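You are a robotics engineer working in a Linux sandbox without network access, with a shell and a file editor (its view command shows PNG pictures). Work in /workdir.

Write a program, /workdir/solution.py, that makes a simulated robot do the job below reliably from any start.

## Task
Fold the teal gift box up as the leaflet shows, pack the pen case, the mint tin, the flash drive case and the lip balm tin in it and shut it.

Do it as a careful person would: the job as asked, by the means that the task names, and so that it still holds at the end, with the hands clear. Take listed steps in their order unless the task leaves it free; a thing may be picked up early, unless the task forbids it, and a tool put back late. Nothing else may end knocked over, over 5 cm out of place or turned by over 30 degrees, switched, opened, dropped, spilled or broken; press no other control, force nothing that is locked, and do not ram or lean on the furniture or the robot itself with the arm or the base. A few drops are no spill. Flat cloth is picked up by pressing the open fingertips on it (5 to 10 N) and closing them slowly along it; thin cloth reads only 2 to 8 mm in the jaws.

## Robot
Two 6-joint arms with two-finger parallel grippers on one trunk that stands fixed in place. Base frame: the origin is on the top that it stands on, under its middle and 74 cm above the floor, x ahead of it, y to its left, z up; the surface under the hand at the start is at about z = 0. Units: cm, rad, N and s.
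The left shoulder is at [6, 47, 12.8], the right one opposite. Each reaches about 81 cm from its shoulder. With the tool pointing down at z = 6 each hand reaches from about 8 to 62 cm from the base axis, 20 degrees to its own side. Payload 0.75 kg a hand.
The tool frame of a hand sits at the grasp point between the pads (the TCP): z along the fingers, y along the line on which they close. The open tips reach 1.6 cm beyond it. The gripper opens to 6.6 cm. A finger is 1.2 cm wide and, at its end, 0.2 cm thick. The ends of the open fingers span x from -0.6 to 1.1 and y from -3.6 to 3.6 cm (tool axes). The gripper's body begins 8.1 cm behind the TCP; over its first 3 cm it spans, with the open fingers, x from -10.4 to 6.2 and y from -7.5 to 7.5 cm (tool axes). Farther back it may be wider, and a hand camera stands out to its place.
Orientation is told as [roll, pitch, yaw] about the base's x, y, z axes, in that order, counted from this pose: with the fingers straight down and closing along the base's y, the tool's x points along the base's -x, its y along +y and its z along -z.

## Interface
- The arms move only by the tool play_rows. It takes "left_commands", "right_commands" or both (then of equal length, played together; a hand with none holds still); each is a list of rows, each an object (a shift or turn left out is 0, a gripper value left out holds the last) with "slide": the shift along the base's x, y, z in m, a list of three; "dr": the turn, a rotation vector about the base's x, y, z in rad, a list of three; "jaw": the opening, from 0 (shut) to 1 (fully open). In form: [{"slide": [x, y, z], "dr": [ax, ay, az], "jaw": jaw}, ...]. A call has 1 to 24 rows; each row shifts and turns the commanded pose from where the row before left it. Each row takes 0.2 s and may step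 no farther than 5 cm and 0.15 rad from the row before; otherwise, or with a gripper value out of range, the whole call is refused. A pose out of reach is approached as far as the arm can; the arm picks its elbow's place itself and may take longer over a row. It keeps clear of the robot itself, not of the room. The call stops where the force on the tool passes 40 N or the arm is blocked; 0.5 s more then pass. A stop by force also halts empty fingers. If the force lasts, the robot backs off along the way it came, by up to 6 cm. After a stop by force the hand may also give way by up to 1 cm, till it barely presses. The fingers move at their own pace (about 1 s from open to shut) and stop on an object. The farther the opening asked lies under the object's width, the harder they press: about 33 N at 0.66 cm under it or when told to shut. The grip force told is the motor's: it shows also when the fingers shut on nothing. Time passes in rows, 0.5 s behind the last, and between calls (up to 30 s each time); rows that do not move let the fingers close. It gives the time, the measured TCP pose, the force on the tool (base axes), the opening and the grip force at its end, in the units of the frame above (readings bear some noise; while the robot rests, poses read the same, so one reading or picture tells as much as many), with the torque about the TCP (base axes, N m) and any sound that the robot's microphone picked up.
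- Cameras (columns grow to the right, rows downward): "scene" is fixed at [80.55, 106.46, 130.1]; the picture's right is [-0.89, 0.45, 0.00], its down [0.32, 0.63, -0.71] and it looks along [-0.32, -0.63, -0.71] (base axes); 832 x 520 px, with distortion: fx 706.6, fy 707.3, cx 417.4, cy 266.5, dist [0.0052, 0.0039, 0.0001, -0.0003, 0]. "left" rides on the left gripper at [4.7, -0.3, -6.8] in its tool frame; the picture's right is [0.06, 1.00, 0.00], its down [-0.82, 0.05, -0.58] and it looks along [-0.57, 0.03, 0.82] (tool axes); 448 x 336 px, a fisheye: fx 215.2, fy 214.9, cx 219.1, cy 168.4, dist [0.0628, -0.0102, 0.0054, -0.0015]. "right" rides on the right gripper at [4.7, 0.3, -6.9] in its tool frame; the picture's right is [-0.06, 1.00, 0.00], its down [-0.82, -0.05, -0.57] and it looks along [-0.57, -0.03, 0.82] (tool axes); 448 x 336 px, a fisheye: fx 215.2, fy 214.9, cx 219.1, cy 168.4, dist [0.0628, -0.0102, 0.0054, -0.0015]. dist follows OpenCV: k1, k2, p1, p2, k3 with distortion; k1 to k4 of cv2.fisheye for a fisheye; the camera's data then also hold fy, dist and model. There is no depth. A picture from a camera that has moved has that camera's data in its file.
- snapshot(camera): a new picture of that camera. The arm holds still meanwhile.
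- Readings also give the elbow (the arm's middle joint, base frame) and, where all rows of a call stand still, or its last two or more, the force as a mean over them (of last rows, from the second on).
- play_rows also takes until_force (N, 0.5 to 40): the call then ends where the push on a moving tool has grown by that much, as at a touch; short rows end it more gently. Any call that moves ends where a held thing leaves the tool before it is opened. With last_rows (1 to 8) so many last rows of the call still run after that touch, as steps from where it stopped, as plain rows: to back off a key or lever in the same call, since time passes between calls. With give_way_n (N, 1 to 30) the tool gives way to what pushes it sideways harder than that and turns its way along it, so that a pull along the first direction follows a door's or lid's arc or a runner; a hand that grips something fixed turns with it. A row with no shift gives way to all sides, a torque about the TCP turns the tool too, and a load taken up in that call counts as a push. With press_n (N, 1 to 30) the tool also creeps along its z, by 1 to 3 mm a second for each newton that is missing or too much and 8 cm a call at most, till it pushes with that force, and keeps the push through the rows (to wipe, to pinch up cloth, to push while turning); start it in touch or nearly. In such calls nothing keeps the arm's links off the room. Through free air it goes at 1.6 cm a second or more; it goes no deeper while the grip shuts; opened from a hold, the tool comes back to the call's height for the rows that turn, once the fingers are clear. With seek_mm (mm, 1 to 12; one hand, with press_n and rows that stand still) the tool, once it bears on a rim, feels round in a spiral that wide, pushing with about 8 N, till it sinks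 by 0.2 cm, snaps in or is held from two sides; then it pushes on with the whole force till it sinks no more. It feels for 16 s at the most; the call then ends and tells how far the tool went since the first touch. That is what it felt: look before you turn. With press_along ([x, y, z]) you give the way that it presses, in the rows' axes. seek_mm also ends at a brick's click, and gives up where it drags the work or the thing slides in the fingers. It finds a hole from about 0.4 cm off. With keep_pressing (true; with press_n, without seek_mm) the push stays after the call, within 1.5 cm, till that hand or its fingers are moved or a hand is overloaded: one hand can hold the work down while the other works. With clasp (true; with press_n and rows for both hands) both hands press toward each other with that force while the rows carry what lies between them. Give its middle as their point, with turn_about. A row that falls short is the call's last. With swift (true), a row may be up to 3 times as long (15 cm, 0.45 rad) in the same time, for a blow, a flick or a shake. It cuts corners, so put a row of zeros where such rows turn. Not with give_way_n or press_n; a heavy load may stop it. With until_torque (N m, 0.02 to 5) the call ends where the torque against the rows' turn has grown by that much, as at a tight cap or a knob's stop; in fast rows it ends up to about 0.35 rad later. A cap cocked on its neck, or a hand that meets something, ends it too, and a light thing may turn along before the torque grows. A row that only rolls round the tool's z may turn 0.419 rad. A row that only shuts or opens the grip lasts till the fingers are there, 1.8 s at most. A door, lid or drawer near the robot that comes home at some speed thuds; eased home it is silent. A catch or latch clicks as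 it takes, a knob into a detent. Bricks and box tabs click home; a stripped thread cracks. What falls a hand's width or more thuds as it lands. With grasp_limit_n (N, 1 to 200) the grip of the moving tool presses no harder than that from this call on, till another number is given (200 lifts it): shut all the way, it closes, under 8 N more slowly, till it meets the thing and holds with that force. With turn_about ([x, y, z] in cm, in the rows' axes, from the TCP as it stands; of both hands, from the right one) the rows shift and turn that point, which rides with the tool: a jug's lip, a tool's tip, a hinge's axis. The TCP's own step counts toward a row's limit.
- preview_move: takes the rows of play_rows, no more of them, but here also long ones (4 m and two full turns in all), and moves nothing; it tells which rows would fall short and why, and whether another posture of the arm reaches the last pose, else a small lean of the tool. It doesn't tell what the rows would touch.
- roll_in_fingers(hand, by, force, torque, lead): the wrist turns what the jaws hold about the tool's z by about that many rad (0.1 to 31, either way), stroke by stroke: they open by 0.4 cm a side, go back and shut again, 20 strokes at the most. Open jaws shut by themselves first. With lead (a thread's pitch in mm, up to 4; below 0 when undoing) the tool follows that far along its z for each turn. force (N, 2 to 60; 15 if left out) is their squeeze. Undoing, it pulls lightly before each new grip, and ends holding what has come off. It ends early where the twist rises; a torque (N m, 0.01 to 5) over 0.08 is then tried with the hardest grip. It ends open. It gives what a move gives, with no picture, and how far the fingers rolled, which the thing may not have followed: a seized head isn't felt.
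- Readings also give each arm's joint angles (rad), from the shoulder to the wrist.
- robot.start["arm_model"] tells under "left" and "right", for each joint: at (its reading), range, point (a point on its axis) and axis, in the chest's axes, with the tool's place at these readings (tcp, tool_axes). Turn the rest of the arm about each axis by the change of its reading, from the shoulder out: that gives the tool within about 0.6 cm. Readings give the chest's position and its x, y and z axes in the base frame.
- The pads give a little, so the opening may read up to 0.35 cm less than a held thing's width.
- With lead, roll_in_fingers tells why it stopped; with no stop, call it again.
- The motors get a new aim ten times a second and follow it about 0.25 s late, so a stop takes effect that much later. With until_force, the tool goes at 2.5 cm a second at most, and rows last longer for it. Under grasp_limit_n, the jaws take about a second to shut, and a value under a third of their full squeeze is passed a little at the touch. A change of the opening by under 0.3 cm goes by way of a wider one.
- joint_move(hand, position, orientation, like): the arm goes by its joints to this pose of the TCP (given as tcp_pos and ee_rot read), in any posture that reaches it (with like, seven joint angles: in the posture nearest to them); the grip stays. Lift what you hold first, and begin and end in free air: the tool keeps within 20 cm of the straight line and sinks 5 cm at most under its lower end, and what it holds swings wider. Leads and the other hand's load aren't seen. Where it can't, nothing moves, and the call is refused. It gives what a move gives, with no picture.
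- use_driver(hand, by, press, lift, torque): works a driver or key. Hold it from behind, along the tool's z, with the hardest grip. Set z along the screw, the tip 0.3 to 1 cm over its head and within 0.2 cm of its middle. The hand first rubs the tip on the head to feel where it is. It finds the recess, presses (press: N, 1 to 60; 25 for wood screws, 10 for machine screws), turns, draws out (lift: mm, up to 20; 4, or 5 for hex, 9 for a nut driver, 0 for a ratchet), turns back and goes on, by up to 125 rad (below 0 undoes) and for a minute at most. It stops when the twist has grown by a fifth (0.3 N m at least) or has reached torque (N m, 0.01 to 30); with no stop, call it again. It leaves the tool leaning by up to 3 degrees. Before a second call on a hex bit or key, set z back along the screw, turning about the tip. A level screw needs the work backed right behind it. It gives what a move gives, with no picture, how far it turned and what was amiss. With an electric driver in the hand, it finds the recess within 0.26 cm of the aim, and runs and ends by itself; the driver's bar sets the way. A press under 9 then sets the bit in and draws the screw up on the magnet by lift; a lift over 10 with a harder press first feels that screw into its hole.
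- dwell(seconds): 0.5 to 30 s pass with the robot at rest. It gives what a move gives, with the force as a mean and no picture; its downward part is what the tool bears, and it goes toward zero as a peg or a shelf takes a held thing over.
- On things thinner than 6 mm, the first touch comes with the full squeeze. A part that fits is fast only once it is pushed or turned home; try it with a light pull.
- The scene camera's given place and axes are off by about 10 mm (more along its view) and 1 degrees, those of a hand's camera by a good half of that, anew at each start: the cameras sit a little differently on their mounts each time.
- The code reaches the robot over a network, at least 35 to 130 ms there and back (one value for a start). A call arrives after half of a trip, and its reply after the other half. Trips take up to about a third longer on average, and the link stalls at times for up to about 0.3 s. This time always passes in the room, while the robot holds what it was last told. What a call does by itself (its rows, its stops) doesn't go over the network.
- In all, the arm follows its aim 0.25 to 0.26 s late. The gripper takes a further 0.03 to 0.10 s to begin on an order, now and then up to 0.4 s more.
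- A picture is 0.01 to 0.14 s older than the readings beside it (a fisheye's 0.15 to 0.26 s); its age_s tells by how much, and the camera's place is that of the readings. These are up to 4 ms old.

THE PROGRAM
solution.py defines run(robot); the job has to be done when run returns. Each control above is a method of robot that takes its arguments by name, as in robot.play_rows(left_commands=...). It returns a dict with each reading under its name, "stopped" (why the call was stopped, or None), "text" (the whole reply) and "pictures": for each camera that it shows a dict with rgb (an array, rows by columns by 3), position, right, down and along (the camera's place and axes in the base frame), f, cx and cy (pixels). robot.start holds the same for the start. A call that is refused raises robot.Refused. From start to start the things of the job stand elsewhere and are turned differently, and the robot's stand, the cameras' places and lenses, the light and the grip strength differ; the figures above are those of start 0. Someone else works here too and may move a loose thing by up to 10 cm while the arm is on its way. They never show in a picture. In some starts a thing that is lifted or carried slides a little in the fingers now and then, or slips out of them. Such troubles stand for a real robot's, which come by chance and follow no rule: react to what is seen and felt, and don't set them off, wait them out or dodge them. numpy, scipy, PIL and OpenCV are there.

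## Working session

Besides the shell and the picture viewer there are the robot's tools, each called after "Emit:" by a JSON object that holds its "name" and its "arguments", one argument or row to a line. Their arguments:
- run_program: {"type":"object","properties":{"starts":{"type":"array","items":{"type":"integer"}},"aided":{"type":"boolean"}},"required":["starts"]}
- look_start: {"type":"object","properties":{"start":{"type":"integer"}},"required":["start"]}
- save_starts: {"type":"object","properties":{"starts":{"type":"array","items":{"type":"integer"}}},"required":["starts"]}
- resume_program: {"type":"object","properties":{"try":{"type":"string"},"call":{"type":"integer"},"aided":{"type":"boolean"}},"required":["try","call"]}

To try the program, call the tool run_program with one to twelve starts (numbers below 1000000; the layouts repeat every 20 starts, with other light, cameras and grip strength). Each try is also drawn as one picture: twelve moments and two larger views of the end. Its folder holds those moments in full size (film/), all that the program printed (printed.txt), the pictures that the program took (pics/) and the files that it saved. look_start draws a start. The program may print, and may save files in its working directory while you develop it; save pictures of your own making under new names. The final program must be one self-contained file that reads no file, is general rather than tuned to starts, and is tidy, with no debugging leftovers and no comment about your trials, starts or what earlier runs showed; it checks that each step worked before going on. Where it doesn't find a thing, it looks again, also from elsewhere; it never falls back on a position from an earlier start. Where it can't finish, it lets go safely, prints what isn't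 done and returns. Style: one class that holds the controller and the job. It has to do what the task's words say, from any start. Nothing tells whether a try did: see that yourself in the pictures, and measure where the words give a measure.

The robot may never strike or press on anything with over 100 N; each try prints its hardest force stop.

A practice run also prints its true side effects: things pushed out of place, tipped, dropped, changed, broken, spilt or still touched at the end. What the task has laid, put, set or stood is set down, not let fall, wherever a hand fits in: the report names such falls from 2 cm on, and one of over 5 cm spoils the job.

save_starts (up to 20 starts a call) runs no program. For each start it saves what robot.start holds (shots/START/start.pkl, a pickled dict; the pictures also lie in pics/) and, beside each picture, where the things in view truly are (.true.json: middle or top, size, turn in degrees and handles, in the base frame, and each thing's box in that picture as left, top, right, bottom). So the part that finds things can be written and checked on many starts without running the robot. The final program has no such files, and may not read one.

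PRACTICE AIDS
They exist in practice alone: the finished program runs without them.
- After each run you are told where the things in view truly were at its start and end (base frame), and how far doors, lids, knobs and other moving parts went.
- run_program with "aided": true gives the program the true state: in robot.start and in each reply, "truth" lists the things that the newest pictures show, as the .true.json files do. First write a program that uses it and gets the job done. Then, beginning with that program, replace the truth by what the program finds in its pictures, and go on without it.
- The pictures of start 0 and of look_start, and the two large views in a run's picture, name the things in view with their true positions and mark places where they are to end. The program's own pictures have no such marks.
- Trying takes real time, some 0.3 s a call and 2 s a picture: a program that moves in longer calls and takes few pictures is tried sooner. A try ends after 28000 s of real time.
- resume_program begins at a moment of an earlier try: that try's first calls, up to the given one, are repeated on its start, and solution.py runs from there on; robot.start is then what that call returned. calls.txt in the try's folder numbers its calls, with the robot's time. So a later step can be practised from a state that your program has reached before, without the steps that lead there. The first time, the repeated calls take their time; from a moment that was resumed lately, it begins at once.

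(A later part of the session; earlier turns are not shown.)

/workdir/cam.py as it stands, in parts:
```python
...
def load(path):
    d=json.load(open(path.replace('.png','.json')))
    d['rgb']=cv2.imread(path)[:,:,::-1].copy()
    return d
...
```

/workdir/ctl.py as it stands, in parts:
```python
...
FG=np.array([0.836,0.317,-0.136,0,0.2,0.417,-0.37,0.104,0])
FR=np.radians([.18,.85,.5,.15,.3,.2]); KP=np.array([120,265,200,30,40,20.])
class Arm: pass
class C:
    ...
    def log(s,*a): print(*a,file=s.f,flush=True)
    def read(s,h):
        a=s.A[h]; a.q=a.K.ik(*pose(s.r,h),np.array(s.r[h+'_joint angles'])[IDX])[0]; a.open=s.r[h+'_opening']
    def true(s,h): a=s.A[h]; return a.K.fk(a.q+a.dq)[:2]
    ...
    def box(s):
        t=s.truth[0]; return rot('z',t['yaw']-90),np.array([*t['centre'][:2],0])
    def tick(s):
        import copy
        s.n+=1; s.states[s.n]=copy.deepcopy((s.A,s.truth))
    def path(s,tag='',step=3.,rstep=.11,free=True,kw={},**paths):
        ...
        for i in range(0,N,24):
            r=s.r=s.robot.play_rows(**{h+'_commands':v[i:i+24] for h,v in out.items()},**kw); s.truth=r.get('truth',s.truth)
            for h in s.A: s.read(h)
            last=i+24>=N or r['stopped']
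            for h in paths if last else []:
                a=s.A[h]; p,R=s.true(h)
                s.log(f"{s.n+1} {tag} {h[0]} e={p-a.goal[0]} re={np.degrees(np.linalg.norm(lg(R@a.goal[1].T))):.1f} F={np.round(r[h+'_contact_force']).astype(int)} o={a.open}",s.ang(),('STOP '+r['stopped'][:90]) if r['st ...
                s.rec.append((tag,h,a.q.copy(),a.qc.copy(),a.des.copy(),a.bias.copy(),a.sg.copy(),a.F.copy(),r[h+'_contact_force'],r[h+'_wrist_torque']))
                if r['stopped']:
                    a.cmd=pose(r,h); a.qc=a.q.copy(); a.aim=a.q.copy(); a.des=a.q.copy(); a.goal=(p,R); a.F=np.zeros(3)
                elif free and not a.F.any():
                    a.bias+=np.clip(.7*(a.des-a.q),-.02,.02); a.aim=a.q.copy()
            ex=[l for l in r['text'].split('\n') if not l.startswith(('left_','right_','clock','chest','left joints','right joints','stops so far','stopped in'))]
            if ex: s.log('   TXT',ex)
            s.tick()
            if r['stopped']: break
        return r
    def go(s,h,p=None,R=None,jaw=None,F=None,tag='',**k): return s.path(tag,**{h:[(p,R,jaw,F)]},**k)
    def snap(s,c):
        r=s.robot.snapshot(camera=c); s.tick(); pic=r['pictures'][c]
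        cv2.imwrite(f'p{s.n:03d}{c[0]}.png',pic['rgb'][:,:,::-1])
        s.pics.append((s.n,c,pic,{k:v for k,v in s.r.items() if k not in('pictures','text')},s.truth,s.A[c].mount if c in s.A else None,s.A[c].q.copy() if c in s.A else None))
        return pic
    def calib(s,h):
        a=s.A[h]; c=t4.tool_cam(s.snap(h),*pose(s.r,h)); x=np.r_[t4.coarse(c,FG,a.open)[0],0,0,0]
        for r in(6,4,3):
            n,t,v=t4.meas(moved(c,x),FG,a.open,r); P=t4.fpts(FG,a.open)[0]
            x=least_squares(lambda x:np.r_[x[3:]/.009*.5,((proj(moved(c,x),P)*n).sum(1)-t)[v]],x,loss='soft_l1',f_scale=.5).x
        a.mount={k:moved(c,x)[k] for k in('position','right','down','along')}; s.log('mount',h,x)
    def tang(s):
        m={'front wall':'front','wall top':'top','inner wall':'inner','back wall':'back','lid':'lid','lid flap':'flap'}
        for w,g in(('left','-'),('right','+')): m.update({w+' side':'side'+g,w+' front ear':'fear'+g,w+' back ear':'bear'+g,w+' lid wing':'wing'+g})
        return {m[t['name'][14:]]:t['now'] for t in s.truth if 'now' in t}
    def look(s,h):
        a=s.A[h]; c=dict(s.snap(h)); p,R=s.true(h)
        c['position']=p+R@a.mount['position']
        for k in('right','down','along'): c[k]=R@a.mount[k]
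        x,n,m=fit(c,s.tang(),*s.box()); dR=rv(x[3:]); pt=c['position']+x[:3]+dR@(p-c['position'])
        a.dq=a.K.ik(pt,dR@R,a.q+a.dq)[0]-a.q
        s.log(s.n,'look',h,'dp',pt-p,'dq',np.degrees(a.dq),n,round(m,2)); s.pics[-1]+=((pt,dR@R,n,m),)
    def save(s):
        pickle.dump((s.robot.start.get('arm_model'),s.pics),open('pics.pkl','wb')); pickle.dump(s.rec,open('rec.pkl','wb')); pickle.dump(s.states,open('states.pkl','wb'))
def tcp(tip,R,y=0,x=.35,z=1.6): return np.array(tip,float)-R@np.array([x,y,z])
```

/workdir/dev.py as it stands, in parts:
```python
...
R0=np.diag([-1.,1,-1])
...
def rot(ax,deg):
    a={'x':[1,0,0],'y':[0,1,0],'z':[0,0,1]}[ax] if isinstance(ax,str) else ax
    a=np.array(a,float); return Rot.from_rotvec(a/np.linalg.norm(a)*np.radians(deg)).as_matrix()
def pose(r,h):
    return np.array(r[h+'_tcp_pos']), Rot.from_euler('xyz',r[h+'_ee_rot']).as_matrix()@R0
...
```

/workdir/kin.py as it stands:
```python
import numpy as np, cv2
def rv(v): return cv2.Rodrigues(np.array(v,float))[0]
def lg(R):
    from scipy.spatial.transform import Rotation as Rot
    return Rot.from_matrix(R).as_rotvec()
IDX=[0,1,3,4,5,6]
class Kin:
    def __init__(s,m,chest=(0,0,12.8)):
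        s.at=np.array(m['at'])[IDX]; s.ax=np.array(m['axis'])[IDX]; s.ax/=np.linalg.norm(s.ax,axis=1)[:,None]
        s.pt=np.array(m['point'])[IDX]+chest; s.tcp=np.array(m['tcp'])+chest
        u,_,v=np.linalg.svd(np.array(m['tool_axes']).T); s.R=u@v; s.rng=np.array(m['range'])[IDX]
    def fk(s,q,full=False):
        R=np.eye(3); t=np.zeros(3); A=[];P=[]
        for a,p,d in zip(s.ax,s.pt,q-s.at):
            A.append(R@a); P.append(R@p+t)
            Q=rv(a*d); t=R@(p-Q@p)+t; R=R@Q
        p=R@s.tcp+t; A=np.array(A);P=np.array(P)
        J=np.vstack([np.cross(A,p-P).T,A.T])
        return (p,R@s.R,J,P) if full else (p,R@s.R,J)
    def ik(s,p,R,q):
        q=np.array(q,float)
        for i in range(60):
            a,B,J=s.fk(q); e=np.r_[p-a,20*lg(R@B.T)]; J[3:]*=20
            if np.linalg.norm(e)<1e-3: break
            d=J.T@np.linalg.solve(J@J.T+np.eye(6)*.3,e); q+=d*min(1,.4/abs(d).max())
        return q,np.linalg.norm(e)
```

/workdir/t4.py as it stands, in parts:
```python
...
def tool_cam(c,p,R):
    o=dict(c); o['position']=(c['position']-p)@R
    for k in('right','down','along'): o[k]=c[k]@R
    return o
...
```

```bash
cd /workdir; cat runs/007*/log.txt | cut -c1-170; head -3 runs/007*/calls.txt
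```

```text
--- 60 -3 8
11  r e=[-0.437 -0.222  0.252] re=1.0 F=[3 1 2] o=6.6 box[24.9, -12.0, 0.2] 90.0 t0 
12  r e=[-0.276 -0.158 -0.053] re=0.7 F=[-5  0  2] o=6.6 box[24.9, -12.0, 0.2] 90.0 t0 
13 look right dp [-0.532 -0.461  0.353] dq [-3.067 -1.8    1.333  1.209  0.925 -4.472] 183 0.12
14  r e=[-0.16  -0.121  0.069] re=0.5 F=[ -9 -11  14] o=6.45 box[24.9, -12.0, 0.2] 90.0 t0 
15 push r e=[-0.039 -0.563  0.515] re=0.5 F=[1 3 4] o=6.5 box[24.9, -11.9, 0.2] 90.0 t0 STOP stopped in row 5 (right hand): the force on the tool passed its limit at 42 N
16 a6 r e=[ 0.229 -0.293  0.037] re=0.8 F=[0 2 3] o=6.49 box[25.0, -11.6, 0.2] 91.0 t0 STOP stopped in row 3 (right hand): the force on the tool passed its limit at 40 N 
17 a12 r e=[ 0.111  0.316 -0.409] re=1.3 F=[ 3 -9  8] o=6.49 box[25.0, -10.9, 0.2] 91.0 t0 
18 a20 r e=[ 0.107  0.407 -1.048] re=1.9 F=[-2 -3 -6] o=6.26 box[24.9, -10.7, 0.2] 91.0 t0 -side=1.4 
20 back r e=[ 0.218  0.143 -0.946] re=1.9 F=[ 4  2 -5] o=6.21 box[24.9, -10.7, 0.2] 91.0 t0 -side=1.4 
--- 45 0 8
21  r e=[ 0.069  0.012 -0.43 ] re=0.8 F=[ 0 -1 -4] o=6.21 box[24.9, -10.7, 0.2] 91.0 t0 -side=1.4 
22  r e=[-0.032 -0.032 -0.267] re=0.7 F=[2 0 3] o=6.21 box[24.9, -10.7, 0.2] 91.0 t0 -side=1.4 
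23 look right dp [0.37  0.519 0.256] dq [-2.615 -1.176  0.149  1.324  1.34  -4.182] 147 0.16
24  r e=[0.133 0.104 0.022] re=0.3 F=[ 4  2 -3] o=6.21 box[24.9, -10.7, 0.2] 91.0 t0 
25 push r e=[ 0.212 -0.248  0.391] re=1.1 F=[0 2 1] o=6.18 box[24.9, -10.5, 0.2] 91.0 t0 STOP stopped in row 7 (right hand): the force on the tool passed its limit at 40 
26 a6 r e=[-0.182  0.434  0.486] re=1.6 F=[ 0 -1 -4] o=6.25 box[24.8, -9.8, 0.2] 90.0 t0 -side=2.5 
27 a12 r e=[-0.25   0.442  0.459] re=1.8 F=[-2  0 -5] o=6.24 box[24.8, -9.8, 0.2] 90.0 t0 -side=0.8 
28 a20 r e=[-0.476  0.43   0.421] re=1.8 F=[-1 -1 -4] o=6.24 box[24.8, -9.8, 0.2] 90.0 t0 -side=0.8 
30 back r e=[-0.057 -0.046  0.114] re=0.5 F=[ 5  3 -3] o=6.24 box[24.8, -9.8, 0.2] 90.0 t0 -side=0.8 
--- 25 0 8
31  r e=[-0.087 -0.07  -0.143] re=0.5 F=[-3 -3  1] o=6.24 box[24.8, -9.8, 0.2] 90.0 t0 -side=0.8 
32  r e=[-0.076 -0.039  0.038] re=0.3 F=[-3 -5  1] o=6.24 box[24.8, -9.8, 0.2] 90.0 t0 -side=0.8 
33 look right dp [-0.369  0.504 -0.044] dq [-1.806 -1.178  0.763  3.885  0.163 -6.001] 132 0.11
34  r e=[0.06  0.072 0.013] re=0.2 F=[-6 -3  0] o=6.24 box[24.8, -9.8, 0.2] 90.0 t0 -side=0.8 
35 push r e=[0.101 0.698 0.519] re=1.2 F=[ 0 -2 -3] o=6.24 box[24.8, -8.9, 0.2] 90.0 t0 -side=0.6 
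36 a6 r e=[-0.068  0.76   0.34 ] re=1.3 F=[-2 -1 -6] o=6.24 box[24.8, -8.9, 0.2] 90.0 t0 -side=0.6 
37 a12 r e=[-0.089  0.691  0.273] re=1.2 F=[ 0  0 -5] o=6.24 box[24.8, -8.9, 0.2] 90.0 t0 -side=0.6 
38 a20 r e=[-0.124  0.59   0.223] re=1.2 F=[ 0 -1 -5] o=6.24 box[24.8, -8.9, 0.2] 90.0 t0 -side=0.6 
40 back r e=[ 0.004 -0.015  0.136] re=0.2 F=[ 4  6 -3] o=6.24 box[24.8, -8.9, 0.2] 90.0 t0 -side=0.6 
--- 5 0 8
41  r e=[-0.071  0.021 -0.211] re=0.3 F=[-4 -6 -1] o=6.24 box[24.8, -8.9, 0.2] 90.0 t0 -side=0.6 
42  r e=[-0.115 -0.034 -0.006] re=0.4 F=[-3 -5  1] o=6.24 box[24.8, -8.9, 0.2] 90.0 t0 -side=0.6 
43 look right dp [-0.075  0.122  0.186] dq [-1.339 -1.46   0.68   3.352  0.283 -4.641] 108 0.13
44  r e=[ 0.015  0.019 -0.065] re=0.2 F=[2 1 4] o=6.24 box[24.8, -8.9, 0.2] 90.0 t0 -side=0.6 
45 push r e=[0.205 1.352 0.745] re=3.1 F=[-1 -4 -2] o=6.19 box[24.8, -7.0, 0.2] 91.0 t0 -side=3.3 
46 a6 r e=[0.103 1.352 0.426] re=2.7 F=[-2 -1 -5] o=6.16 box[24.7, -6.9, 0.2] 91.0 t0 -side=1.2 
47 a12 r e=[0.029 1.243 0.25 ] re=2.5 F=[-1  0 -5] o=6.16 box[24.7, -6.9, 0.2] 91.0 t0 -side=1.2 
48 a20 r e=[-0.031  1.197  0.181] re=2.3 F=[ 0 -2 -5] o=6.16 box[24.7, -6.9, 0.2] 91.0 t0 -side=1.2 
50 back r e=[0.013 0.054 0.008] re=0.3 F=[ 3  6 -3] o=6.16 box[24.7, -6.9, 0.2] 91.0 t0 -side=1.2 
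1 4.0 s play_rows
2 4.1 s snapshot
3 4.4 s snapshot
```

```bash
cd /workdir; cat > t3.py <<'E'
from ctl import *; import glob
np.set_printoptions(precision=2,suppress=True,linewidth=200)
for d in ('runs/006_start13',):
  am,_=pickle.load(open(d+'/pics.pkl','rb')); rec=pickle.load(open(d+'/rec.pkl','rb'))
  for tag,h,q,qc,des,bias,sg,F,f,m in rec:
    J=Kin(am[h]).fk(q)[2]; J[:3]/=100
    print(tag.ljust(5),h[0],'e',np.degrees(qc-q-bias),'sg',sg.astype(int),'tauF',-J[:3].T@f,'tauM',-J[3:].T@m)
E
python3 t3.py
```

```text
      r e [-0.04  0.41  0.97  0.25 -1.54 -1.04] sg [-1 -1  1  1 -1 -1] tauF [ 0.52  0.36  2.31 -0.1   1.27  0.  ] tauM [-0.08 -0.16 -0.16  0.07 -0.17  0.04]
      l e [ 0.17  0.66 -1.17 -0.26 -0.15 -0.08] sg [ 1  1 -1  1 -1 -1] tauF [ 0.03 -0.09 -1.95  0.19 -1.26  0.  ] tauM [-0.05 -0.19 -0.19  0.06 -0.19  0.02]
      l e [ 0.25  0.8  -0.96 -0.46 -0.1   0.58] sg [ 1  1 -1  1 -1 -1] tauF [ 0.04  0.15 -1.26  0.11 -0.82  0.  ] tauM [-0.06 -0.15 -0.15  0.06 -0.15  0.04]
      l e [ 0.35  0.76 -0.   -0.97  0.06  1.2 ] sg [ 1  1  1 -1 -1  1] tauF [ 0.14  2.92  1.79 -0.14  0.41  0.  ] tauM [-0.1  -0.22 -0.22  0.03 -0.24  0.03]
pin   l e [ 0.2   2.15  0.47 -0.14  0.31 -0.35] sg [ 1  1  1  1 -1 -1] tauF [ 1.35  8.2   4.85 -0.18  1.15 -0.  ] tauM [-0.04 -0.19 -0.19  0.04 -0.18  0.01]
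pin   l e [ 0.1   3.05  1.17 -0.38  1.68 -0.47] sg [ 1  1  1 -1  1 -1] tauF [ 1.07 11.48  9.96 -0.62  3.45 -0.  ] tauM [ 0.04  0.21  0.21 -0.06  0.2  -0.02]
      r e [ 0.13  2.3  -0.36  1.35  0.16 -1.49] sg [-1  1  1  1  1 -1] tauF [-0.23  0.82  0.95 -0.4  -0.32  0.  ] tauM [0.08 0.1  0.1  0.04 0.2  0.04]
      r e [ 0.06  1.37  0.    0.38 -0.09 -0.75] sg [-1  1  1  1 -1 -1] tauF [ 0.07  0.79  0.97 -0.32 -0.18  0.  ] tauM [-0.14 -0.02 -0.02  0.04 -0.19  0.06]
touch r e [ 0.45  2.    0.16  0.23 -0.87 -0.76] sg [ 1  1  1  1 -1 -1] tauF [ 1.28  5.65  0.92 -0.18 -2.31  0.  ] tauM [ 0.02 -0.61 -0.61  0.35  0.42 -0.27]
edge  r e [ 0.58  1.14 -0.43  0.39 -0.48 -0.68] sg [ 1  1 -1  1 -1  1] tauF [ 1.39  3.58 -1.61  0.67 -1.46 -0.  ] tauM [ 0.03 -0.46 -0.46  0.3   0.37 -0.17]
push  r e [ 0.76  0.9  -0.5   0.58  0.35  0.1 ] sg [ 1  1 -1  1  1  1] tauF [ 1.44  0.37 -1.52  0.69  0.25 -0.  ] tauM [ 0.02 -0.08 -0.08  0.25  0.38  0.05]
a10   r e [ 0.7  -1.22 -0.63 -0.1   0.47  0.76] sg [ 1 -1 -1 -1  1  1] tauF [ 1.39 -2.32 -2.86  1.16  1.28 -0.  ] tauM [0.11 0.03 0.03 0.11 0.34 0.03]
a20   r e [ 0.24 -1.12 -0.29 -0.16 -0.21  0.54] sg [ 1 -1 -1 -1  1  1] tauF [-0.11 -1.43 -1.58  0.51  0.29 -0.  ] tauM [ 0.08  0.01  0.01  0.03  0.16 -0.02]
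a30   r e [ 0.28 -0.91 -0.4  -0.45 -0.2   0.42] sg [ 1 -1 -1 -1  1  1] tauF [-0.03 -1.34 -1.47  0.48  0.28 -0.  ] tauM [ 0.08  0.05  0.05 -0.05  0.07 -0.02]
a45   r e [ 0.46 -1.18 -0.43 -0.73 -0.6   1.15] sg [ 1 -1 -1 -1 -1  1] tauF [ 0.09 -1.15 -1.33  0.45  0.24 -0.  ] tauM [-0.06 -0.05 -0.05 -0.05 -0.15 -0.03]
a60   r e [ 0.01 -1.06 -0.33 -0.39 -0.09  0.18] sg [ 1 -1 -1 -1 -1  1] tauF [ 0.07 -1.15 -1.16  0.37  0.23 -0.  ] tauM [-0.11 -0.08 -0.08 -0.03 -0.21 -0.02]
back  r e [-0.   -0.75  0.73 -0.49 -0.12  0.15] sg [-1 -1  1 -1  1 -1] tauF [ 0.21 -0.16  1.64 -0.54  0.74  0.  ] tauM [ 0.19  0.09  0.09 -0.08  0.21 -0.06]
still r e [ 0.08  0.55  0.71  0.11 -0.55  0.01] sg [ 1  1  1 -1 -1  1] tauF [ 0.22  0.78  0.87 -0.25 -0.07  0.  ] tauM [-0.07 -0.06 -0.06 -0.07 -0.18 -0.02]
still r e [ 0.08 -0.49  0.22 -0.33 -0.17  0.17] sg [-1 -1  1  1 -1 -1] tauF [ 0.94 -0.02  1.77 -0.37  1.05  0.  ] tauM [-0.15 -0.11 -0.11  0.05 -0.2   0.02]
```

```bash
cd /workdir; python3 - <<'E'
s=open('ctl.py').read()
s=s.replace("""    def snap(s,c):
""","""    def wait(s,t=.5):
        r=s.r=s.robot.dwell(seconds=t); s.truth=r.get('truth',s.truth)
        for h in s.A: s.read(h)
        s.tick()
    def snap(s,c):
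""")
s=s.replace("a=s.A[h]; c=dict(s.snap(h)); p,R=s.true(h)","s.wait(); a=s.A[h]; c=dict(s.snap(h)); p,R=s.true(h)")
s=s.replace("a=s.A[h]; c=t4.tool_cam(s.snap(h)","s.wait(); a=s.A[h]; c=t4.tool_cam(s.snap(h)")
s=s.replace("""                if r['stopped']:
                    a.cmd=pose(r,h); a.qc=a.q.copy(); a.aim=a.q.copy(); a.des=a.q.copy(); a.goal=(p,R); a.F=np.zeros(3)
                elif free and not a.F.any():""","""                if not r['stopped'] and free and not a.F.any():""")
s=s.replace("""            ex=[l for""","""            for h,a in s.A.items() if r['stopped'] else []:
                a.cmd=pose(r,h); a.qc=a.q.copy(); a.aim=a.q.copy(); a.des=a.q.copy(); a.goal=s.true(h); a.F=np.zeros(3)
            ex=[l for""")
s=s.replace("KP=np.array([120,265,200,30,40,20.])","KP=np.array([150,300,300,40,70,20.])")
open('ctl.py','w').write(s)
E
cat > solution.py <<'E'
import sys; sys.path.insert(0,'/workdir')
from ctl import *
def run(robot):
    d=C(robot)
    try: job(d)
    finally: d.save()
def job(d):
  bx,by=25,-12
  RL=rot('x',-30)@rot('z',-90)@R0
  d.path(right=[([bx,by-14,12],rot('x',20)@R0,1)],left=[(tcp([bx,by+9,12],RL),RL,1)])
  d.calib('left'); d.calib('right'); d.look('left'); d.look('right')
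  d.go('left',tcp([bx,by+5,1.5],RL),jaw=0)
  d.go('left',tcp([bx,by+5,.55],RL),F=[0,0,-20],tag='pin',step=.5)
  for tau,Fz,Fy in((45,-1,5),(25,-1,5),(5,-1,5),(55,-1,5)):
    d.log('---',tau,Fz,Fy)
    bx,by=d.box()[1][:2]
    RR=rot('x',tau)@R0
    T=lambda y,z: tcp([bx,by+y,z],RR,y=-3.3)
    d.go('right',T(-15.3,2.5),RR)
    d.go('right',T(-15,1.2),RR); d.look('right')
    d.go('right',T(-15,.8),RR)
    h=.2*np.sin(np.radians(tau))
    d.go('right',T(-15,h),F=[0,0,Fz],tag='down',step=.3); d.look('right')
    d.path(right=[(T(-14.35,h),None,None,[0,0,Fz]),(T(-14.35,h),None,None,[0,Fy,Fz])],tag='push',step=.2,free=False)
    for a in (4,8,12,16,20,25):
        r=4.7; a_=np.radians(a)
        d.go('right',T(-9.65-r*np.cos(a_),h+r*np.sin(a_)),F=[0,Fy*np.cos(a_),-Fy*np.sin(a_)],tag=f'a{a}',step=.3)
    d.snap('right')
    d.go('right',d.A['right'].goal[0]+[0,-2,0],tag='back',step=.5)
    if d.tang()['side-']>3: break
E
```

```text
(no output)
```

Emit:
{"name": "run_program", "arguments": {
  "starts": [13],
  "aided": true
}}

```text
start 13: the program ran to its end; ended at 74 s after 79 calls; force stops 0; side effects: gift box is still touched; picture: runs/008_start13/film.png
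truly, at the start (base frame, cm): teal gift box middle [25.0, -12.0, 0.2], turned 90.0 degrees; pen case middle [35.9, 22.8, 1.4], turned -118.0 degrees; teal gift box inside top [24.8, -12.0, 0.3], turned 90.0 degrees; mint tin middle [31.3, 30.2, 1.3], turned -118.0 degrees; flash drive case middle [27.3, 22.6, 1.4], turned -118.0 degrees; lip balm tin middle [22.5, 30.0, 1.4], turned -118.0 degrees; teal gift box right front ear middle [34.7, 0.0, 0.2], turned to -0.0 degrees (shut 90.0, open 0.0); teal gift box front wall middle [34.5, -12.0, 0.2], turned to -0.0 degrees (shut 90.0, open 0.0); teal gift box wall top middle [37.2, -12.0, 0.2], turned to -0.0 degrees (shut 90.0, open 0.0); teal gift box inner wall middle [39.8, -12.0, 0.2], turned to 0.0 degrees (shut 90.0, open 0.0); teal gift box right side middle [25.0, 0.0, 0.2], turned to 0.0 degrees (shut 90.0, open 0.0); teal gift box left front ear middle [34.7, -24.0, 0.2], turned to -0.0 degrees (shut 90.0, open 0.0); teal gift box right back ear middle [15.5, 0.0, 0.2], turned to 0.0 degrees (shut 90.0, open 0.0); teal gift box back wall middle [15.4, -12.0, 0.2], turned to -0.0 degrees (shut 90.0, open 0.0); teal gift box left side middle [25.0, -24.0, 0.2], turned to 0.0 degrees (shut 90.0, open 0.0); gift tray middle [28.9, 26.6, 0.6], turned -118.0 degrees
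truly, at the end (base frame, cm): teal gift box middle [24.9, -11.8, 0.2], turned 90.0 degrees; pen case middle [35.9, 22.8, 1.4], turned -118.0 degrees; teal gift box inside top [24.8, -11.8, 0.3], turned 90.0 degrees; mint tin middle [31.3, 30.2, 1.3], turned -118.0 degrees; flash drive case middle [27.3, 22.6, 1.4], turned -118.0 degrees; lip balm tin middle [22.5, 30.0, 1.4], turned -118.0 degrees; teal gift box right side middle [24.9, 0.2, 0.2], turned to 0.1 degrees (shut 90.0, open 0.0); teal gift box left side middle [25.0, -23.8, 0.2], turned to 0.0 degrees (shut 90.0, open 0.0); teal gift box left front ear middle [34.7, -23.8, 0.2], turned to -0.0 degrees (shut 90.0, open 0.0); teal gift box front wall middle [34.5, -11.8, 0.2], turned to 0.0 degrees (shut 90.0, open 0.0); teal gift box back wall middle [15.4, -11.8, 0.2], turned to 0.1 degrees (shut 90.0, open 0.0); teal gift box right back ear middle [15.4, 0.2, 0.2], turned to 0.1 degrees (shut 90.0, open 0.0); teal gift box right front ear middle [34.7, 0.2, 0.2], turned to 0.0 degrees (shut 90.0, open 0.0); teal gift box left back ear middle [15.5, -23.8, 0.2], turned to 0.1 degrees (shut 90.0, open 0.0); teal gift box wall top middle [37.2, -11.8, 0.2], turned to -0.0 degrees (shut 90.0, open 0.0); teal gift box inner wall middle [39.8, -11.8, 0.2], turned to -0.0 degrees (shut 90.0, open 0.0)
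truly, parts that move: teal gift box right front ear turns from 90 (shut) to 0 (open) degrees: -0 at the start, -0 to -0 on the way, 0 at the end; teal gift box front wall turns from 90 (shut) to 0 (open) degrees: -0 at the start, -0 to -0 on the way, 0 at the end; teal gift box wall top turns from 90 (shut) to 0 (open) degrees: -0 at the start, -0 to -0 on the way, -0 at the end; teal gift box inner wall turns from 90 (shut) to 0 (open) degrees: 0 at the start, 0 to 0 on the way, -0 at the end; teal gift box right side turns from 90 (shut) to 0 (open) degrees: 0 at the start, 0 to 0.1 on the way, 0.1 at the end; teal gift box left front ear turns from 90 (shut) to 0 (open) degrees: -0 at the start, -0 to -0 on the way, -0 at the end; teal gift box right back ear turns from 90 (shut) to 0 (open) degrees: 0 at the start, 0 to 0.1 on the way, 0.1 at the end; teal gift box back wall turns from 90 (shut) to 0 (open) degrees: -0 at the start, -0 to 0.1 on the way, 0.1 at the end
```

```bash
cd /workdir; cat runs/008*/log.txt | cut -c1-150
```

```text
1  r e=[-0.11 -0.1   0.79] re=0.7 F=[5 3 1] o=6.6 box[25.0, -12.0, 0.2] 90.0 t0 
1  l e=[-0.2    0.183 -0.571] re=0.8 F=[-2  7  0] o=6.62 box[25.0, -12.0, 0.2] 90.0 t0 
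mount left [-0.468 -0.134  0.477 -0.006  0.002 -0.005]
mount right [-0.232  0.12  -0.004 -0.002 -0.011 -0.002]
7 look left dp [-0.001  0.025 -0.048] dq [-0.176 -0.185  0.574  0.841 -0.668  1.515] 217 0.15
9 look right dp [-0.027  0.209  0.387] dq [-1.436 -0.787  0.6    3.353 -0.392 -5.03 ] 191 0.14
10  l e=[-0.107  0.168 -0.378] re=0.4 F=[-3  6  1] o=0.0 box[25.0, -12.0, 0.2] 90.0 t0 
11 pin l e=[-0.152  0.307  0.032] re=0.8 F=[ 3 -8 20] o=0.0 box[25.0, -12.0, 0.2] 90.0 t0 
--- 45 -1 5
12  r e=[-0.452 -0.362  0.167] re=0.5 F=[1 1 3] o=6.6 box[25.0, -12.0, 0.2] 90.0 t0 
13  r e=[-0.094 -0.157  0.039] re=0.7 F=[-4 -1  2] o=6.6 box[25.0, -12.0, 0.2] 90.0 t0 
15 look right dp [ 0.012 -0.097 -0.25 ] dq [-2.16   0.291  0.443  3.557  0.488 -6.27 ] 151 0.1
16  r e=[ 0.109  0.04  -0.005] re=0.2 F=[-2 -1  2] o=6.6 box[25.0, -12.0, 0.2] 90.0 t0 
17 down r e=[-0.288 -0.118 -0.075] re=0.4 F=[ 0 -1  8] o=6.57 box[25.0, -12.0, 0.2] 90.0 t0 
19 look right dp [-0.134 -0.016  0.01 ] dq [-2.071  0.067  0.684  3.608  0.441 -6.264] 149 0.1
20 push r e=[-0.143 -0.057 -0.053] re=0.5 F=[-6 -8  3] o=6.6 box[24.9, -12.0, 0.2] 90.0 t0 
21 a4 r e=[-0.169 -0.023 -0.026] re=0.4 F=[-1 -6 -6] o=6.6 box[24.9, -11.9, 0.2] 90.0 t0 -side=4.5 
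22 a8 r e=[-0.157 -0.04  -0.079] re=0.4 F=[-1 -5 -7] o=6.6 box[24.9, -11.9, 0.2] 90.0 t0 -side=7.7 
23 a12 r e=[-0.195 -0.039 -0.129] re=0.5 F=[ 0 -5 -8] o=6.6 box[24.9, -11.9, 0.2] 90.0 t0 -side=10.2 
24 a16 r e=[-0.298  0.259  0.161] re=1.0 F=[-1 -1 -5] o=6.6 box[24.9, -11.9, 0.2] 90.0 t0 
25 a20 r e=[-0.382  0.246  0.079] re=0.9 F=[-1 -1 -4] o=6.6 box[24.9, -11.9, 0.2] 90.0 t0 
26 a25 r e=[-0.195  0.218  0.059] re=0.7 F=[-2 -2 -4] o=6.6 box[24.9, -11.9, 0.2] 90.0 t0 
28 back r e=[-0.02   0.044  0.154] re=0.6 F=[ 5  2 -2] o=6.6 box[24.9, -11.9, 0.2] 90.0 t0 
--- 25 -1 5
29  r e=[-0.123  0.13  -0.211] re=0.8 F=[-4 -4  0] o=6.6 box[24.9, -11.9, 0.2] 90.0 t0 
30  r e=[-0.098  0.013 -0.052] re=0.3 F=[2 1 4] o=6.6 box[24.9, -11.9, 0.2] 90.0 t0 
32 look right dp [0.204 0.403 0.302] dq [-1.537 -0.254  0.511  4.105 -0.41  -6.001] 143 0.18
33  r e=[-0.123  0.013  0.001] re=0.2 F=[1 2 2] o=6.6 box[24.9, -11.9, 0.2] 90.0 t0 
34 down r e=[ 0.041 -0.227 -0.046] re=0.4 F=[-1 -2  8] o=6.6 box[24.9, -11.9, 0.2] 90.0 t0 
36 look right dp [-0.149 -0.002  0.062] dq [-1.239 -0.606  0.71   3.767 -0.481 -5.436] 131 0.11
37 push r e=[0.087 0.017 0.045] re=0.4 F=[ -4 -11   7] o=6.6 box[24.9, -11.9, 0.2] 90.0 t0 
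38 a4 r e=[ 0.011  0.047 -0.064] re=0.4 F=[ 0 -8 -6] o=6.6 box[24.9, -11.9, 0.2] 90.0 t0 -side=1.2 
39 a8 r e=[-0.057  0.086 -0.076] re=0.2 F=[ 0 -6 -6] o=6.6 box[24.9, -11.9, 0.2] 90.0 t0 -side=4.3 
40 a12 r e=[-0.039  0.049 -0.138] re=0.3 F=[ 0 -5 -8] o=6.6 box[24.9, -11.9, 0.2] 90.0 t0 -side=7.8 
41 a16 r e=[0.015 0.285 0.139] re=0.5 F=[-1 -1 -5] o=6.6 box[24.9, -11.9, 0.2] 90.0 t0 
42 a20 r e=[0.058 0.398 0.18 ] re=0.6 F=[-1 -1 -5] o=6.6 box[24.9, -11.9, 0.2] 90.0 t0 
43 a25 r e=[0.013 0.36  0.112] re=0.5 F=[-1  0 -6] o=6.6 box[24.9, -11.9, 0.2] 90.0 t0 
45 back r e=[0.126 0.088 0.117] re=0.5 F=[ 5  4 -2] o=6.6 box[24.9, -11.9, 0.2] 90.0 t0 
--- 5 -1 5
46  r e=[-0.029  0.112 -0.169] re=0.3 F=[-4 -6 -1] o=6.6 box[24.9, -11.9, 0.2] 90.0 t0 
47  r e=[-0.038 -0.045  0.036] re=0.4 F=[2 1 3] o=6.6 box[24.9, -11.9, 0.2] 90.0 t0 
49 look right dp [-0.007  0.076  0.121] dq [-0.77  -0.801  0.637  2.994 -0.442 -4.283] 112 0.14
50  r e=[-0.024  0.01  -0.111] re=0.4 F=[1 2 2] o=6.6 box[24.9, -11.9, 0.2] 90.0 t0 
51 down r e=[-0.061 -0.018  0.119] re=0.3 F=[-1  0 15] o=6.6 box[24.9, -11.9, 0.2] 90.0 t0 
53 look right dp [ 0.024 -0.009  0.013] dq [-0.848 -0.812  0.62   3.062 -0.422 -4.317] 115 0.14
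54 push r e=[0.005 0.079 0.196] re=0.5 F=[ -3 -12  -2] o=6.6 box[24.9, -11.9, 0.2] 90.0 t0 
55 a4 r e=[-0.009  0.083 -0.041] re=0.2 F=[ 0 -9 -5] o=6.6 box[24.9, -11.9, 0.2] 90.0 t0 -side=1.5 
56 a8 r e=[ 0.017  0.062 -0.158] re=0.3 F=[ 0 -7 -6] o=6.6 box[24.9, -11.9, 0.2] 90.0 t0 -side=3.8 
57 a12 r e=[-0.011  0.02  -0.293] re=0.1 F=[ 0 -8 -6] o=6.6 box[24.9, -11.9, 0.2] 90.0 t0 -side=6.4 
58 a16 r e=[-0.039  0.469 -0.005] re=1.0 F=[ 0 -1 -4] o=6.6 box[24.9, -11.9, 0.2] 90.0 t0 
59 a20 r e=[-0.046  0.501 -0.008] re=1.0 F=[ 0  0 -5] o=6.6 box[24.9, -11.9, 0.2] 90.0 t0 
60 a25 r e=[-0.044  0.537  0.003] re=1.1 F=[ 0 -1 -5] o=6.6 box[24.9, -11.9, 0.2] 90.0 t0 
62 back r e=[0.003 0.062 0.047] re=0.3 F=[ 3  5 -2] o=6.6 box[24.9, -11.9, 0.2] 90.0 t0 
--- 55 -1 5
63  r e=[-0.165 -0.194 -0.006] re=1.8 F=[2 1 2] o=6.6 box[24.9, -11.9, 0.2] 90.0 t0 
64  r e=[-0.148 -0.139 -0.023] re=1.4 F=[ 2 -1  3] o=6.6 box[24.9, -11.9, 0.2] 90.0 t0 
66 look right dp [-0.046 -0.423 -0.103] dq [-2.283 -0.382  0.926  2.569  0.51  -5.309] 170 0.11
67  r e=[-0.059 -0.03  -0.105] re=0.7 F=[-4 -2  2] o=6.6 box[24.9, -11.9, 0.2] 90.0 t0 
68 down r e=[-0.004 -0.029  0.045] re=0.2 F=[-1 -6 13] o=6.54 box[24.9, -11.9, 0.2] 90.0 t0 
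70 look right dp [-0.11   0.112  0.024] dq [-1.816 -0.664  1.13   2.96   0.194 -5.037] 169 0.13
71 push r e=[ 0.147 -0.09   0.132] re=0.5 F=[ -6 -18  13] o=6.61 box[24.9, -11.8, 0.2] 90.0 t0 
72 a4 r e=[ 0.163 -0.058 -0.052] re=0.1 F=[ -2 -10  -6] o=6.61 box[24.9, -11.8, 0.2] 90.0 t0 -side=2.5 
73 a8 r e=[ 0.147 -0.068 -0.118] re=0.2 F=[ -2 -12  -6] o=6.61 box[24.9, -11.8, 0.2] 90.0 t0 -side=5.8 
74 a12 r e=[ 0.15  -0.071 -0.099] re=0.2 F=[ 0 -9 -7] o=6.61 box[24.9, -11.8, 0.2] 90.0 t0 -side=10.1 
75 a16 r e=[ 0.128 -0.088 -0.139] re=0.4 F=[-1 -9 -7] o=6.61 box[24.9, -11.8, 0.2] 90.0 t0 -side=13.7 
76 a20 r e=[ 0.165  0.055 -0.017] re=0.4 F=[-1 -1 -4] o=6.61 box[24.9, -11.8, 0.2] 90.0 t0 
77 a25 r e=[0.135 0.148 0.016] re=0.3 F=[-1 -1 -5] o=6.61 box[24.9, -11.8, 0.2] 90.0 t0 
79 back r e=[0.155 0.104 0.202] re=0.7 F=[ 6  3 -4] o=6.61 box[24.9, -11.8, 0.2] 90.0 t0 
```

```bash
cd /workdir; ls; cat ctl.py; cat solution.py
```

```text
__pycache__
boxm.py
cam.py
ctl.py
dev.py
kin.py
mont.py
pics
runs
shots
solution.py
start0
t1.py
t2.py
t3.py
t4.py
t5.py
v
import numpy as np, cv2, pickle
from scipy.spatial.transform import Rotation as Rot
from scipy.optimize import least_squares
from kin import *; from boxm import *
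from dev import rot,pose,R0
import t4
FG=np.array([0.836,0.317,-0.136,0,0.2,0.417,-0.37,0.104,0])
FR=np.radians([.18,.85,.5,.15,.3,.2]); KP=np.array([150,300,300,40,70,20.])
class Arm: pass
class C:
    def __init__(s,robot,state=None):
        s.robot=robot; s.r=robot.start; s.f=open('log.txt','w'); s.n=0; s.rec=[]; s.pics=[]; s.states={}
        s.truth=s.r.get('truth'); s.A={}
        if state:
            import glob
            s.n=state[1]; s.A,s.truth=pickle.load(open(glob.glob(f'/workdir/runs/{state[0]}*/states.pkl')[0],'rb'))[state[1]]; return
        for h in('left','right'):
            a=Arm(); a.K=Kin(s.r['arm_model'][h]); a.cmd=pose(s.r,h); s.A[h]=a; s.read(h); a.qc=a.q.copy(); a.aim=a.q.copy(); a.des=a.q.copy()
            a.bias=np.zeros(6); a.sg=np.zeros(6); a.dq=np.zeros(6); a.jaw=1.; a.goal=a.K.fk(a.q)[:2]; a.F=np.zeros(3); a.mount=None
    def log(s,*a): print(*a,file=s.f,flush=True)
    def read(s,h):
        a=s.A[h]; a.q=a.K.ik(*pose(s.r,h),np.array(s.r[h+'_joint angles'])[IDX])[0]; a.open=s.r[h+'_opening']
    def true(s,h): a=s.A[h]; return a.K.fk(a.q+a.dq)[:2]
    def ang(s):
        o=[]
        for t in s.truth or []:
            n=t['name'].replace('teal gift box','').strip()
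            if n=='': o.append(f"box{t['centre']} {t['yaw']} t{t['tilt']}")
            elif 'now' in t and abs(t['now'])>0.4: o.append(f"{n.replace('left ','-').replace('right ','+').replace('front ','f').replace('back ','b')}={t['now']}")
        return ' '.join(o)
    def box(s):
        t=s.truth[0]; return rot('z',t['yaw']-90),np.array([*t['centre'][:2],0])
    def tick(s):
        import copy
        s.n+=1; s.states[s.n]=copy.deepcopy((s.A,s.truth))
    def path(s,tag='',step=3.,rstep=.11,free=True,kw={},**paths):
        rows={h:[] for h in paths}
        for k in range(len(next(iter(paths.values())))):
            d={}
            for h,P in paths.items():
                p,R,j,F=(tuple(P[k])+(None,None))[:4]; a=s.A[h]; p0,Ra=a.goal
                p=p0 if p is None else np.array(p,float); R=Ra if R is None else R; F=np.zeros(3) if F is None else np.array(F,float)
                d[h]=(p0,Ra,p-p0,lg(R@Ra.T),j,a.F,F); a.goal=(p,R); a.F=F
            n=int(max(max(np.linalg.norm(x[2])/step,np.linalg.norm(x[3])/rstep) for x in d.values())-1e-6)+1
            for h,(p0,Ra,dp,dr,j,F0,F) in d.items():
                a=s.A[h]
                for i in range(1,n+1):
                    qt,e=a.K.ik(p0+dp*i/n,rv(dr*i/n)@Ra,a.des+a.dq)
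                    if e>.3: s.log('   IK short',h,e)
                    a.des=qt-a.dq; aim=a.des+(a.K.fk(qt)[2][:3].T@(F0+(F-F0)*i/n))/100/KP
                    a.sg=np.where(abs(aim-a.aim)>np.radians(.06),np.sign(aim-a.aim),a.sg); a.aim=np.where(abs(aim-a.aim)>np.radians(.06),aim,a.aim)
                    a.qc=aim+a.bias+FR*a.sg; p,R,_=a.K.fk(a.qc); u,w=p-a.cmd[0],lg(R@a.cmd[1].T); a.cmd=(p,R)
                    row={'slide':list(u/100),'dr':list(w)}
                    if j is not None: row['jaw']=j; a.jaw=j
                    rows[h].append(row)
        for h in rows:
            for row in rows[h]: pass
        N=len(next(iter(rows.values()))); i=0; out={h:[] for h in rows}
        for i in range(N):
            m=int(max(max(np.linalg.norm(v[i]['slide'])/.049,np.linalg.norm(v[i]['dr'])/.148) for v in rows.values()))+1
            for h,v in rows.items(): out[h]+=[dict(v[i],slide=list(np.array(v[i]['slide'])/m),dr=list(np.array(v[i]['dr'])/m))]*m
        N=len(next(iter(out.values())))
        for i in range(0,N,24):
            r=s.r=s.robot.play_rows(**{h+'_commands':v[i:i+24] for h,v in out.items()},**kw); s.truth=r.get('truth',s.truth)
            for h in s.A: s.read(h)
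            last=i+24>=N or r['stopped']
            for h in paths if last else []:
                a=s.A[h]; p,R=s.true(h)
                s.log(f"{s.n+1} {tag} {h[0]} e={p-a.goal[0]} re={np.degrees(np.linalg.norm(lg(R@a.goal[1].T))):.1f} F={np.round(r[h+'_contact_force']).astype(int)} o={a.open}",s.ang(),('STOP '+r['stopped'][:90]) if r['stopped'] else '')
                s.rec.append((tag,h,a.q.copy(),a.qc.copy(),a.des.copy(),a.bias.copy(),a.sg.copy(),a.F.copy(),r[h+'_contact_force'],r[h+'_wrist_torque']))
                if not r['stopped'] and free and not a.F.any():
                    a.bias+=np.clip(.7*(a.des-a.q),-.02,.02); a.aim=a.q.copy()
            for h,a in s.A.items() if r['stopped'] else []:
                a.cmd=pose(r,h); a.qc=a.q.copy(); a.aim=a.q.copy(); a.des=a.q.copy(); a.goal=s.true(h); a.F=np.zeros(3)
            ex=[l for l in r['text'].split('\n') if not l.startswith(('left_','right_','clock','chest','left joints','right joints','stops so far','stopped in'))]
            if ex: s.log('   TXT',ex)
            s.tick()
            if r['stopped']: break
        return r
    def go(s,h,p=None,R=None,jaw=None,F=None,tag='',**k): return s.path(tag,**{h:[(p,R,jaw,F)]},**k)
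    def wait(s,t=.5):
        r=s.r=s.robot.dwell(seconds=t); s.truth=r.get('truth',s.truth)
        for h in s.A: s.read(h)
        s.tick()
    def snap(s,c):
        r=s.robot.snapshot(camera=c); s.tick(); pic=r['pictures'][c]
        cv2.imwrite(f'p{s.n:03d}{c[0]}.png',pic['rgb'][:,:,::-1])
        s.pics.append((s.n,c,pic,{k:v for k,v in s.r.items() if k not in('pictures','text')},s.truth,s.A[c].mount if c in s.A else None,s.A[c].q.copy() if c in s.A else None))
        return pic
    def calib(s,h):
        s.wait(); a=s.A[h]; c=t4.tool_cam(s.snap(h),*pose(s.r,h)); x=np.r_[t4.coarse(c,FG,a.open)[0],0,0,0]
        for r in(6,4,3):
            n,t,v=t4.meas(moved(c,x),FG,a.open,r); P=t4.fpts(FG,a.open)[0]
            x=least_squares(lambda x:np.r_[x[3:]/.009*.5,((proj(moved(c,x),P)*n).sum(1)-t)[v]],x,loss='soft_l1',f_scale=.5).x
        a.mount={k:moved(c,x)[k] for k in('position','right','down','along')}; s.log('mount',h,x)
    def tang(s):
        m={'front wall':'front','wall top':'top','inner wall':'inner','back wall':'back','lid':'lid','lid flap':'flap'}
        for w,g in(('left','-'),('right','+')): m.update({w+' side':'side'+g,w+' front ear':'fear'+g,w+' back ear':'bear'+g,w+' lid wing':'wing'+g})
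        return {m[t['name'][14:]]:t['now'] for t in s.truth if 'now' in t}
    def look(s,h):
        s.wait(); a=s.A[h]; c=dict(s.snap(h)); p,R=s.true(h)
        c['position']=p+R@a.mount['position']
        for k in('right','down','along'): c[k]=R@a.mount[k]
        x,n,m=fit(c,s.tang(),*s.box()); dR=rv(x[3:]); pt=c['position']+x[:3]+dR@(p-c['position'])
        a.dq=a.K.ik(pt,dR@R,a.q+a.dq)[0]-a.q
        s.log(s.n,'look',h,'dp',pt-p,'dq',np.degrees(a.dq),n,round(m,2)); s.pics[-1]+=((pt,dR@R,n,m),)
    def save(s):
        pickle.dump((s.robot.start.get('arm_model'),s.pics),open('pics.pkl','wb')); pickle.dump(s.rec,open('rec.pkl','wb')); pickle.dump(s.states,open('states.pkl','wb'))
def tcp(tip,R,y=0,x=.35,z=1.6): return np.array(tip,float)-R@np.array([x,y,z])
import sys; sys.path.insert(0,'/workdir')
from ctl import *
def run(robot):
    d=C(robot)
    try: job(d)
    finally: d.save()
def job(d):
  bx,by=25,-12
  RL=rot('x',-30)@rot('z',-90)@R0
  d.path(right=[([bx,by-14,12],rot('x',20)@R0,1)],left=[(tcp([bx,by+9,12],RL),RL,1)])
  d.calib('left'); d.calib('right'); d.look('left'); d.look('right')
  d.go('left',tcp([bx,by+5,1.5],RL),jaw=0)
  d.go('left',tcp([bx,by+5,.55],RL),F=[0,0,-20],tag='pin',step=.5)
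  for tau,Fz,Fy in((45,-1,5),(25,-1,5),(5,-1,5),(55,-1,5)):
    d.log('---',tau,Fz,Fy)
    bx,by=d.box()[1][:2]
    RR=rot('x',tau)@R0
    T=lambda y,z: tcp([bx,by+y,z],RR,y=-3.3)
    d.go('right',T(-15.3,2.5),RR)
    d.go('right',T(-15,1.2),RR); d.look('right')
    d.go('right',T(-15,.8),RR)
    h=.2*np.sin(np.radians(tau))
    d.go('right',T(-15,h),F=[0,0,Fz],tag='down',step=.3); d.look('right')
    d.path(right=[(T(-14.35,h),None,None,[0,0,Fz]),(T(-14.35,h),None,None,[0,Fy,Fz])],tag='push',step=.2,free=False)
    for a in (4,8,12,16,20,25):
        r=4.7; a_=np.radians(a)
        d.go('right',T(-9.65-r*np.cos(a_),h+r*np.sin(a_)),F=[0,Fy*np.cos(a_),-Fy*np.sin(a_)],tag=f'a{a}',step=.3)
    d.snap('right')
    d.go('right',d.A['right'].goal[0]+[0,-2,0],tag='back',step=.5)
    if d.tang()['side-']>3: break
```

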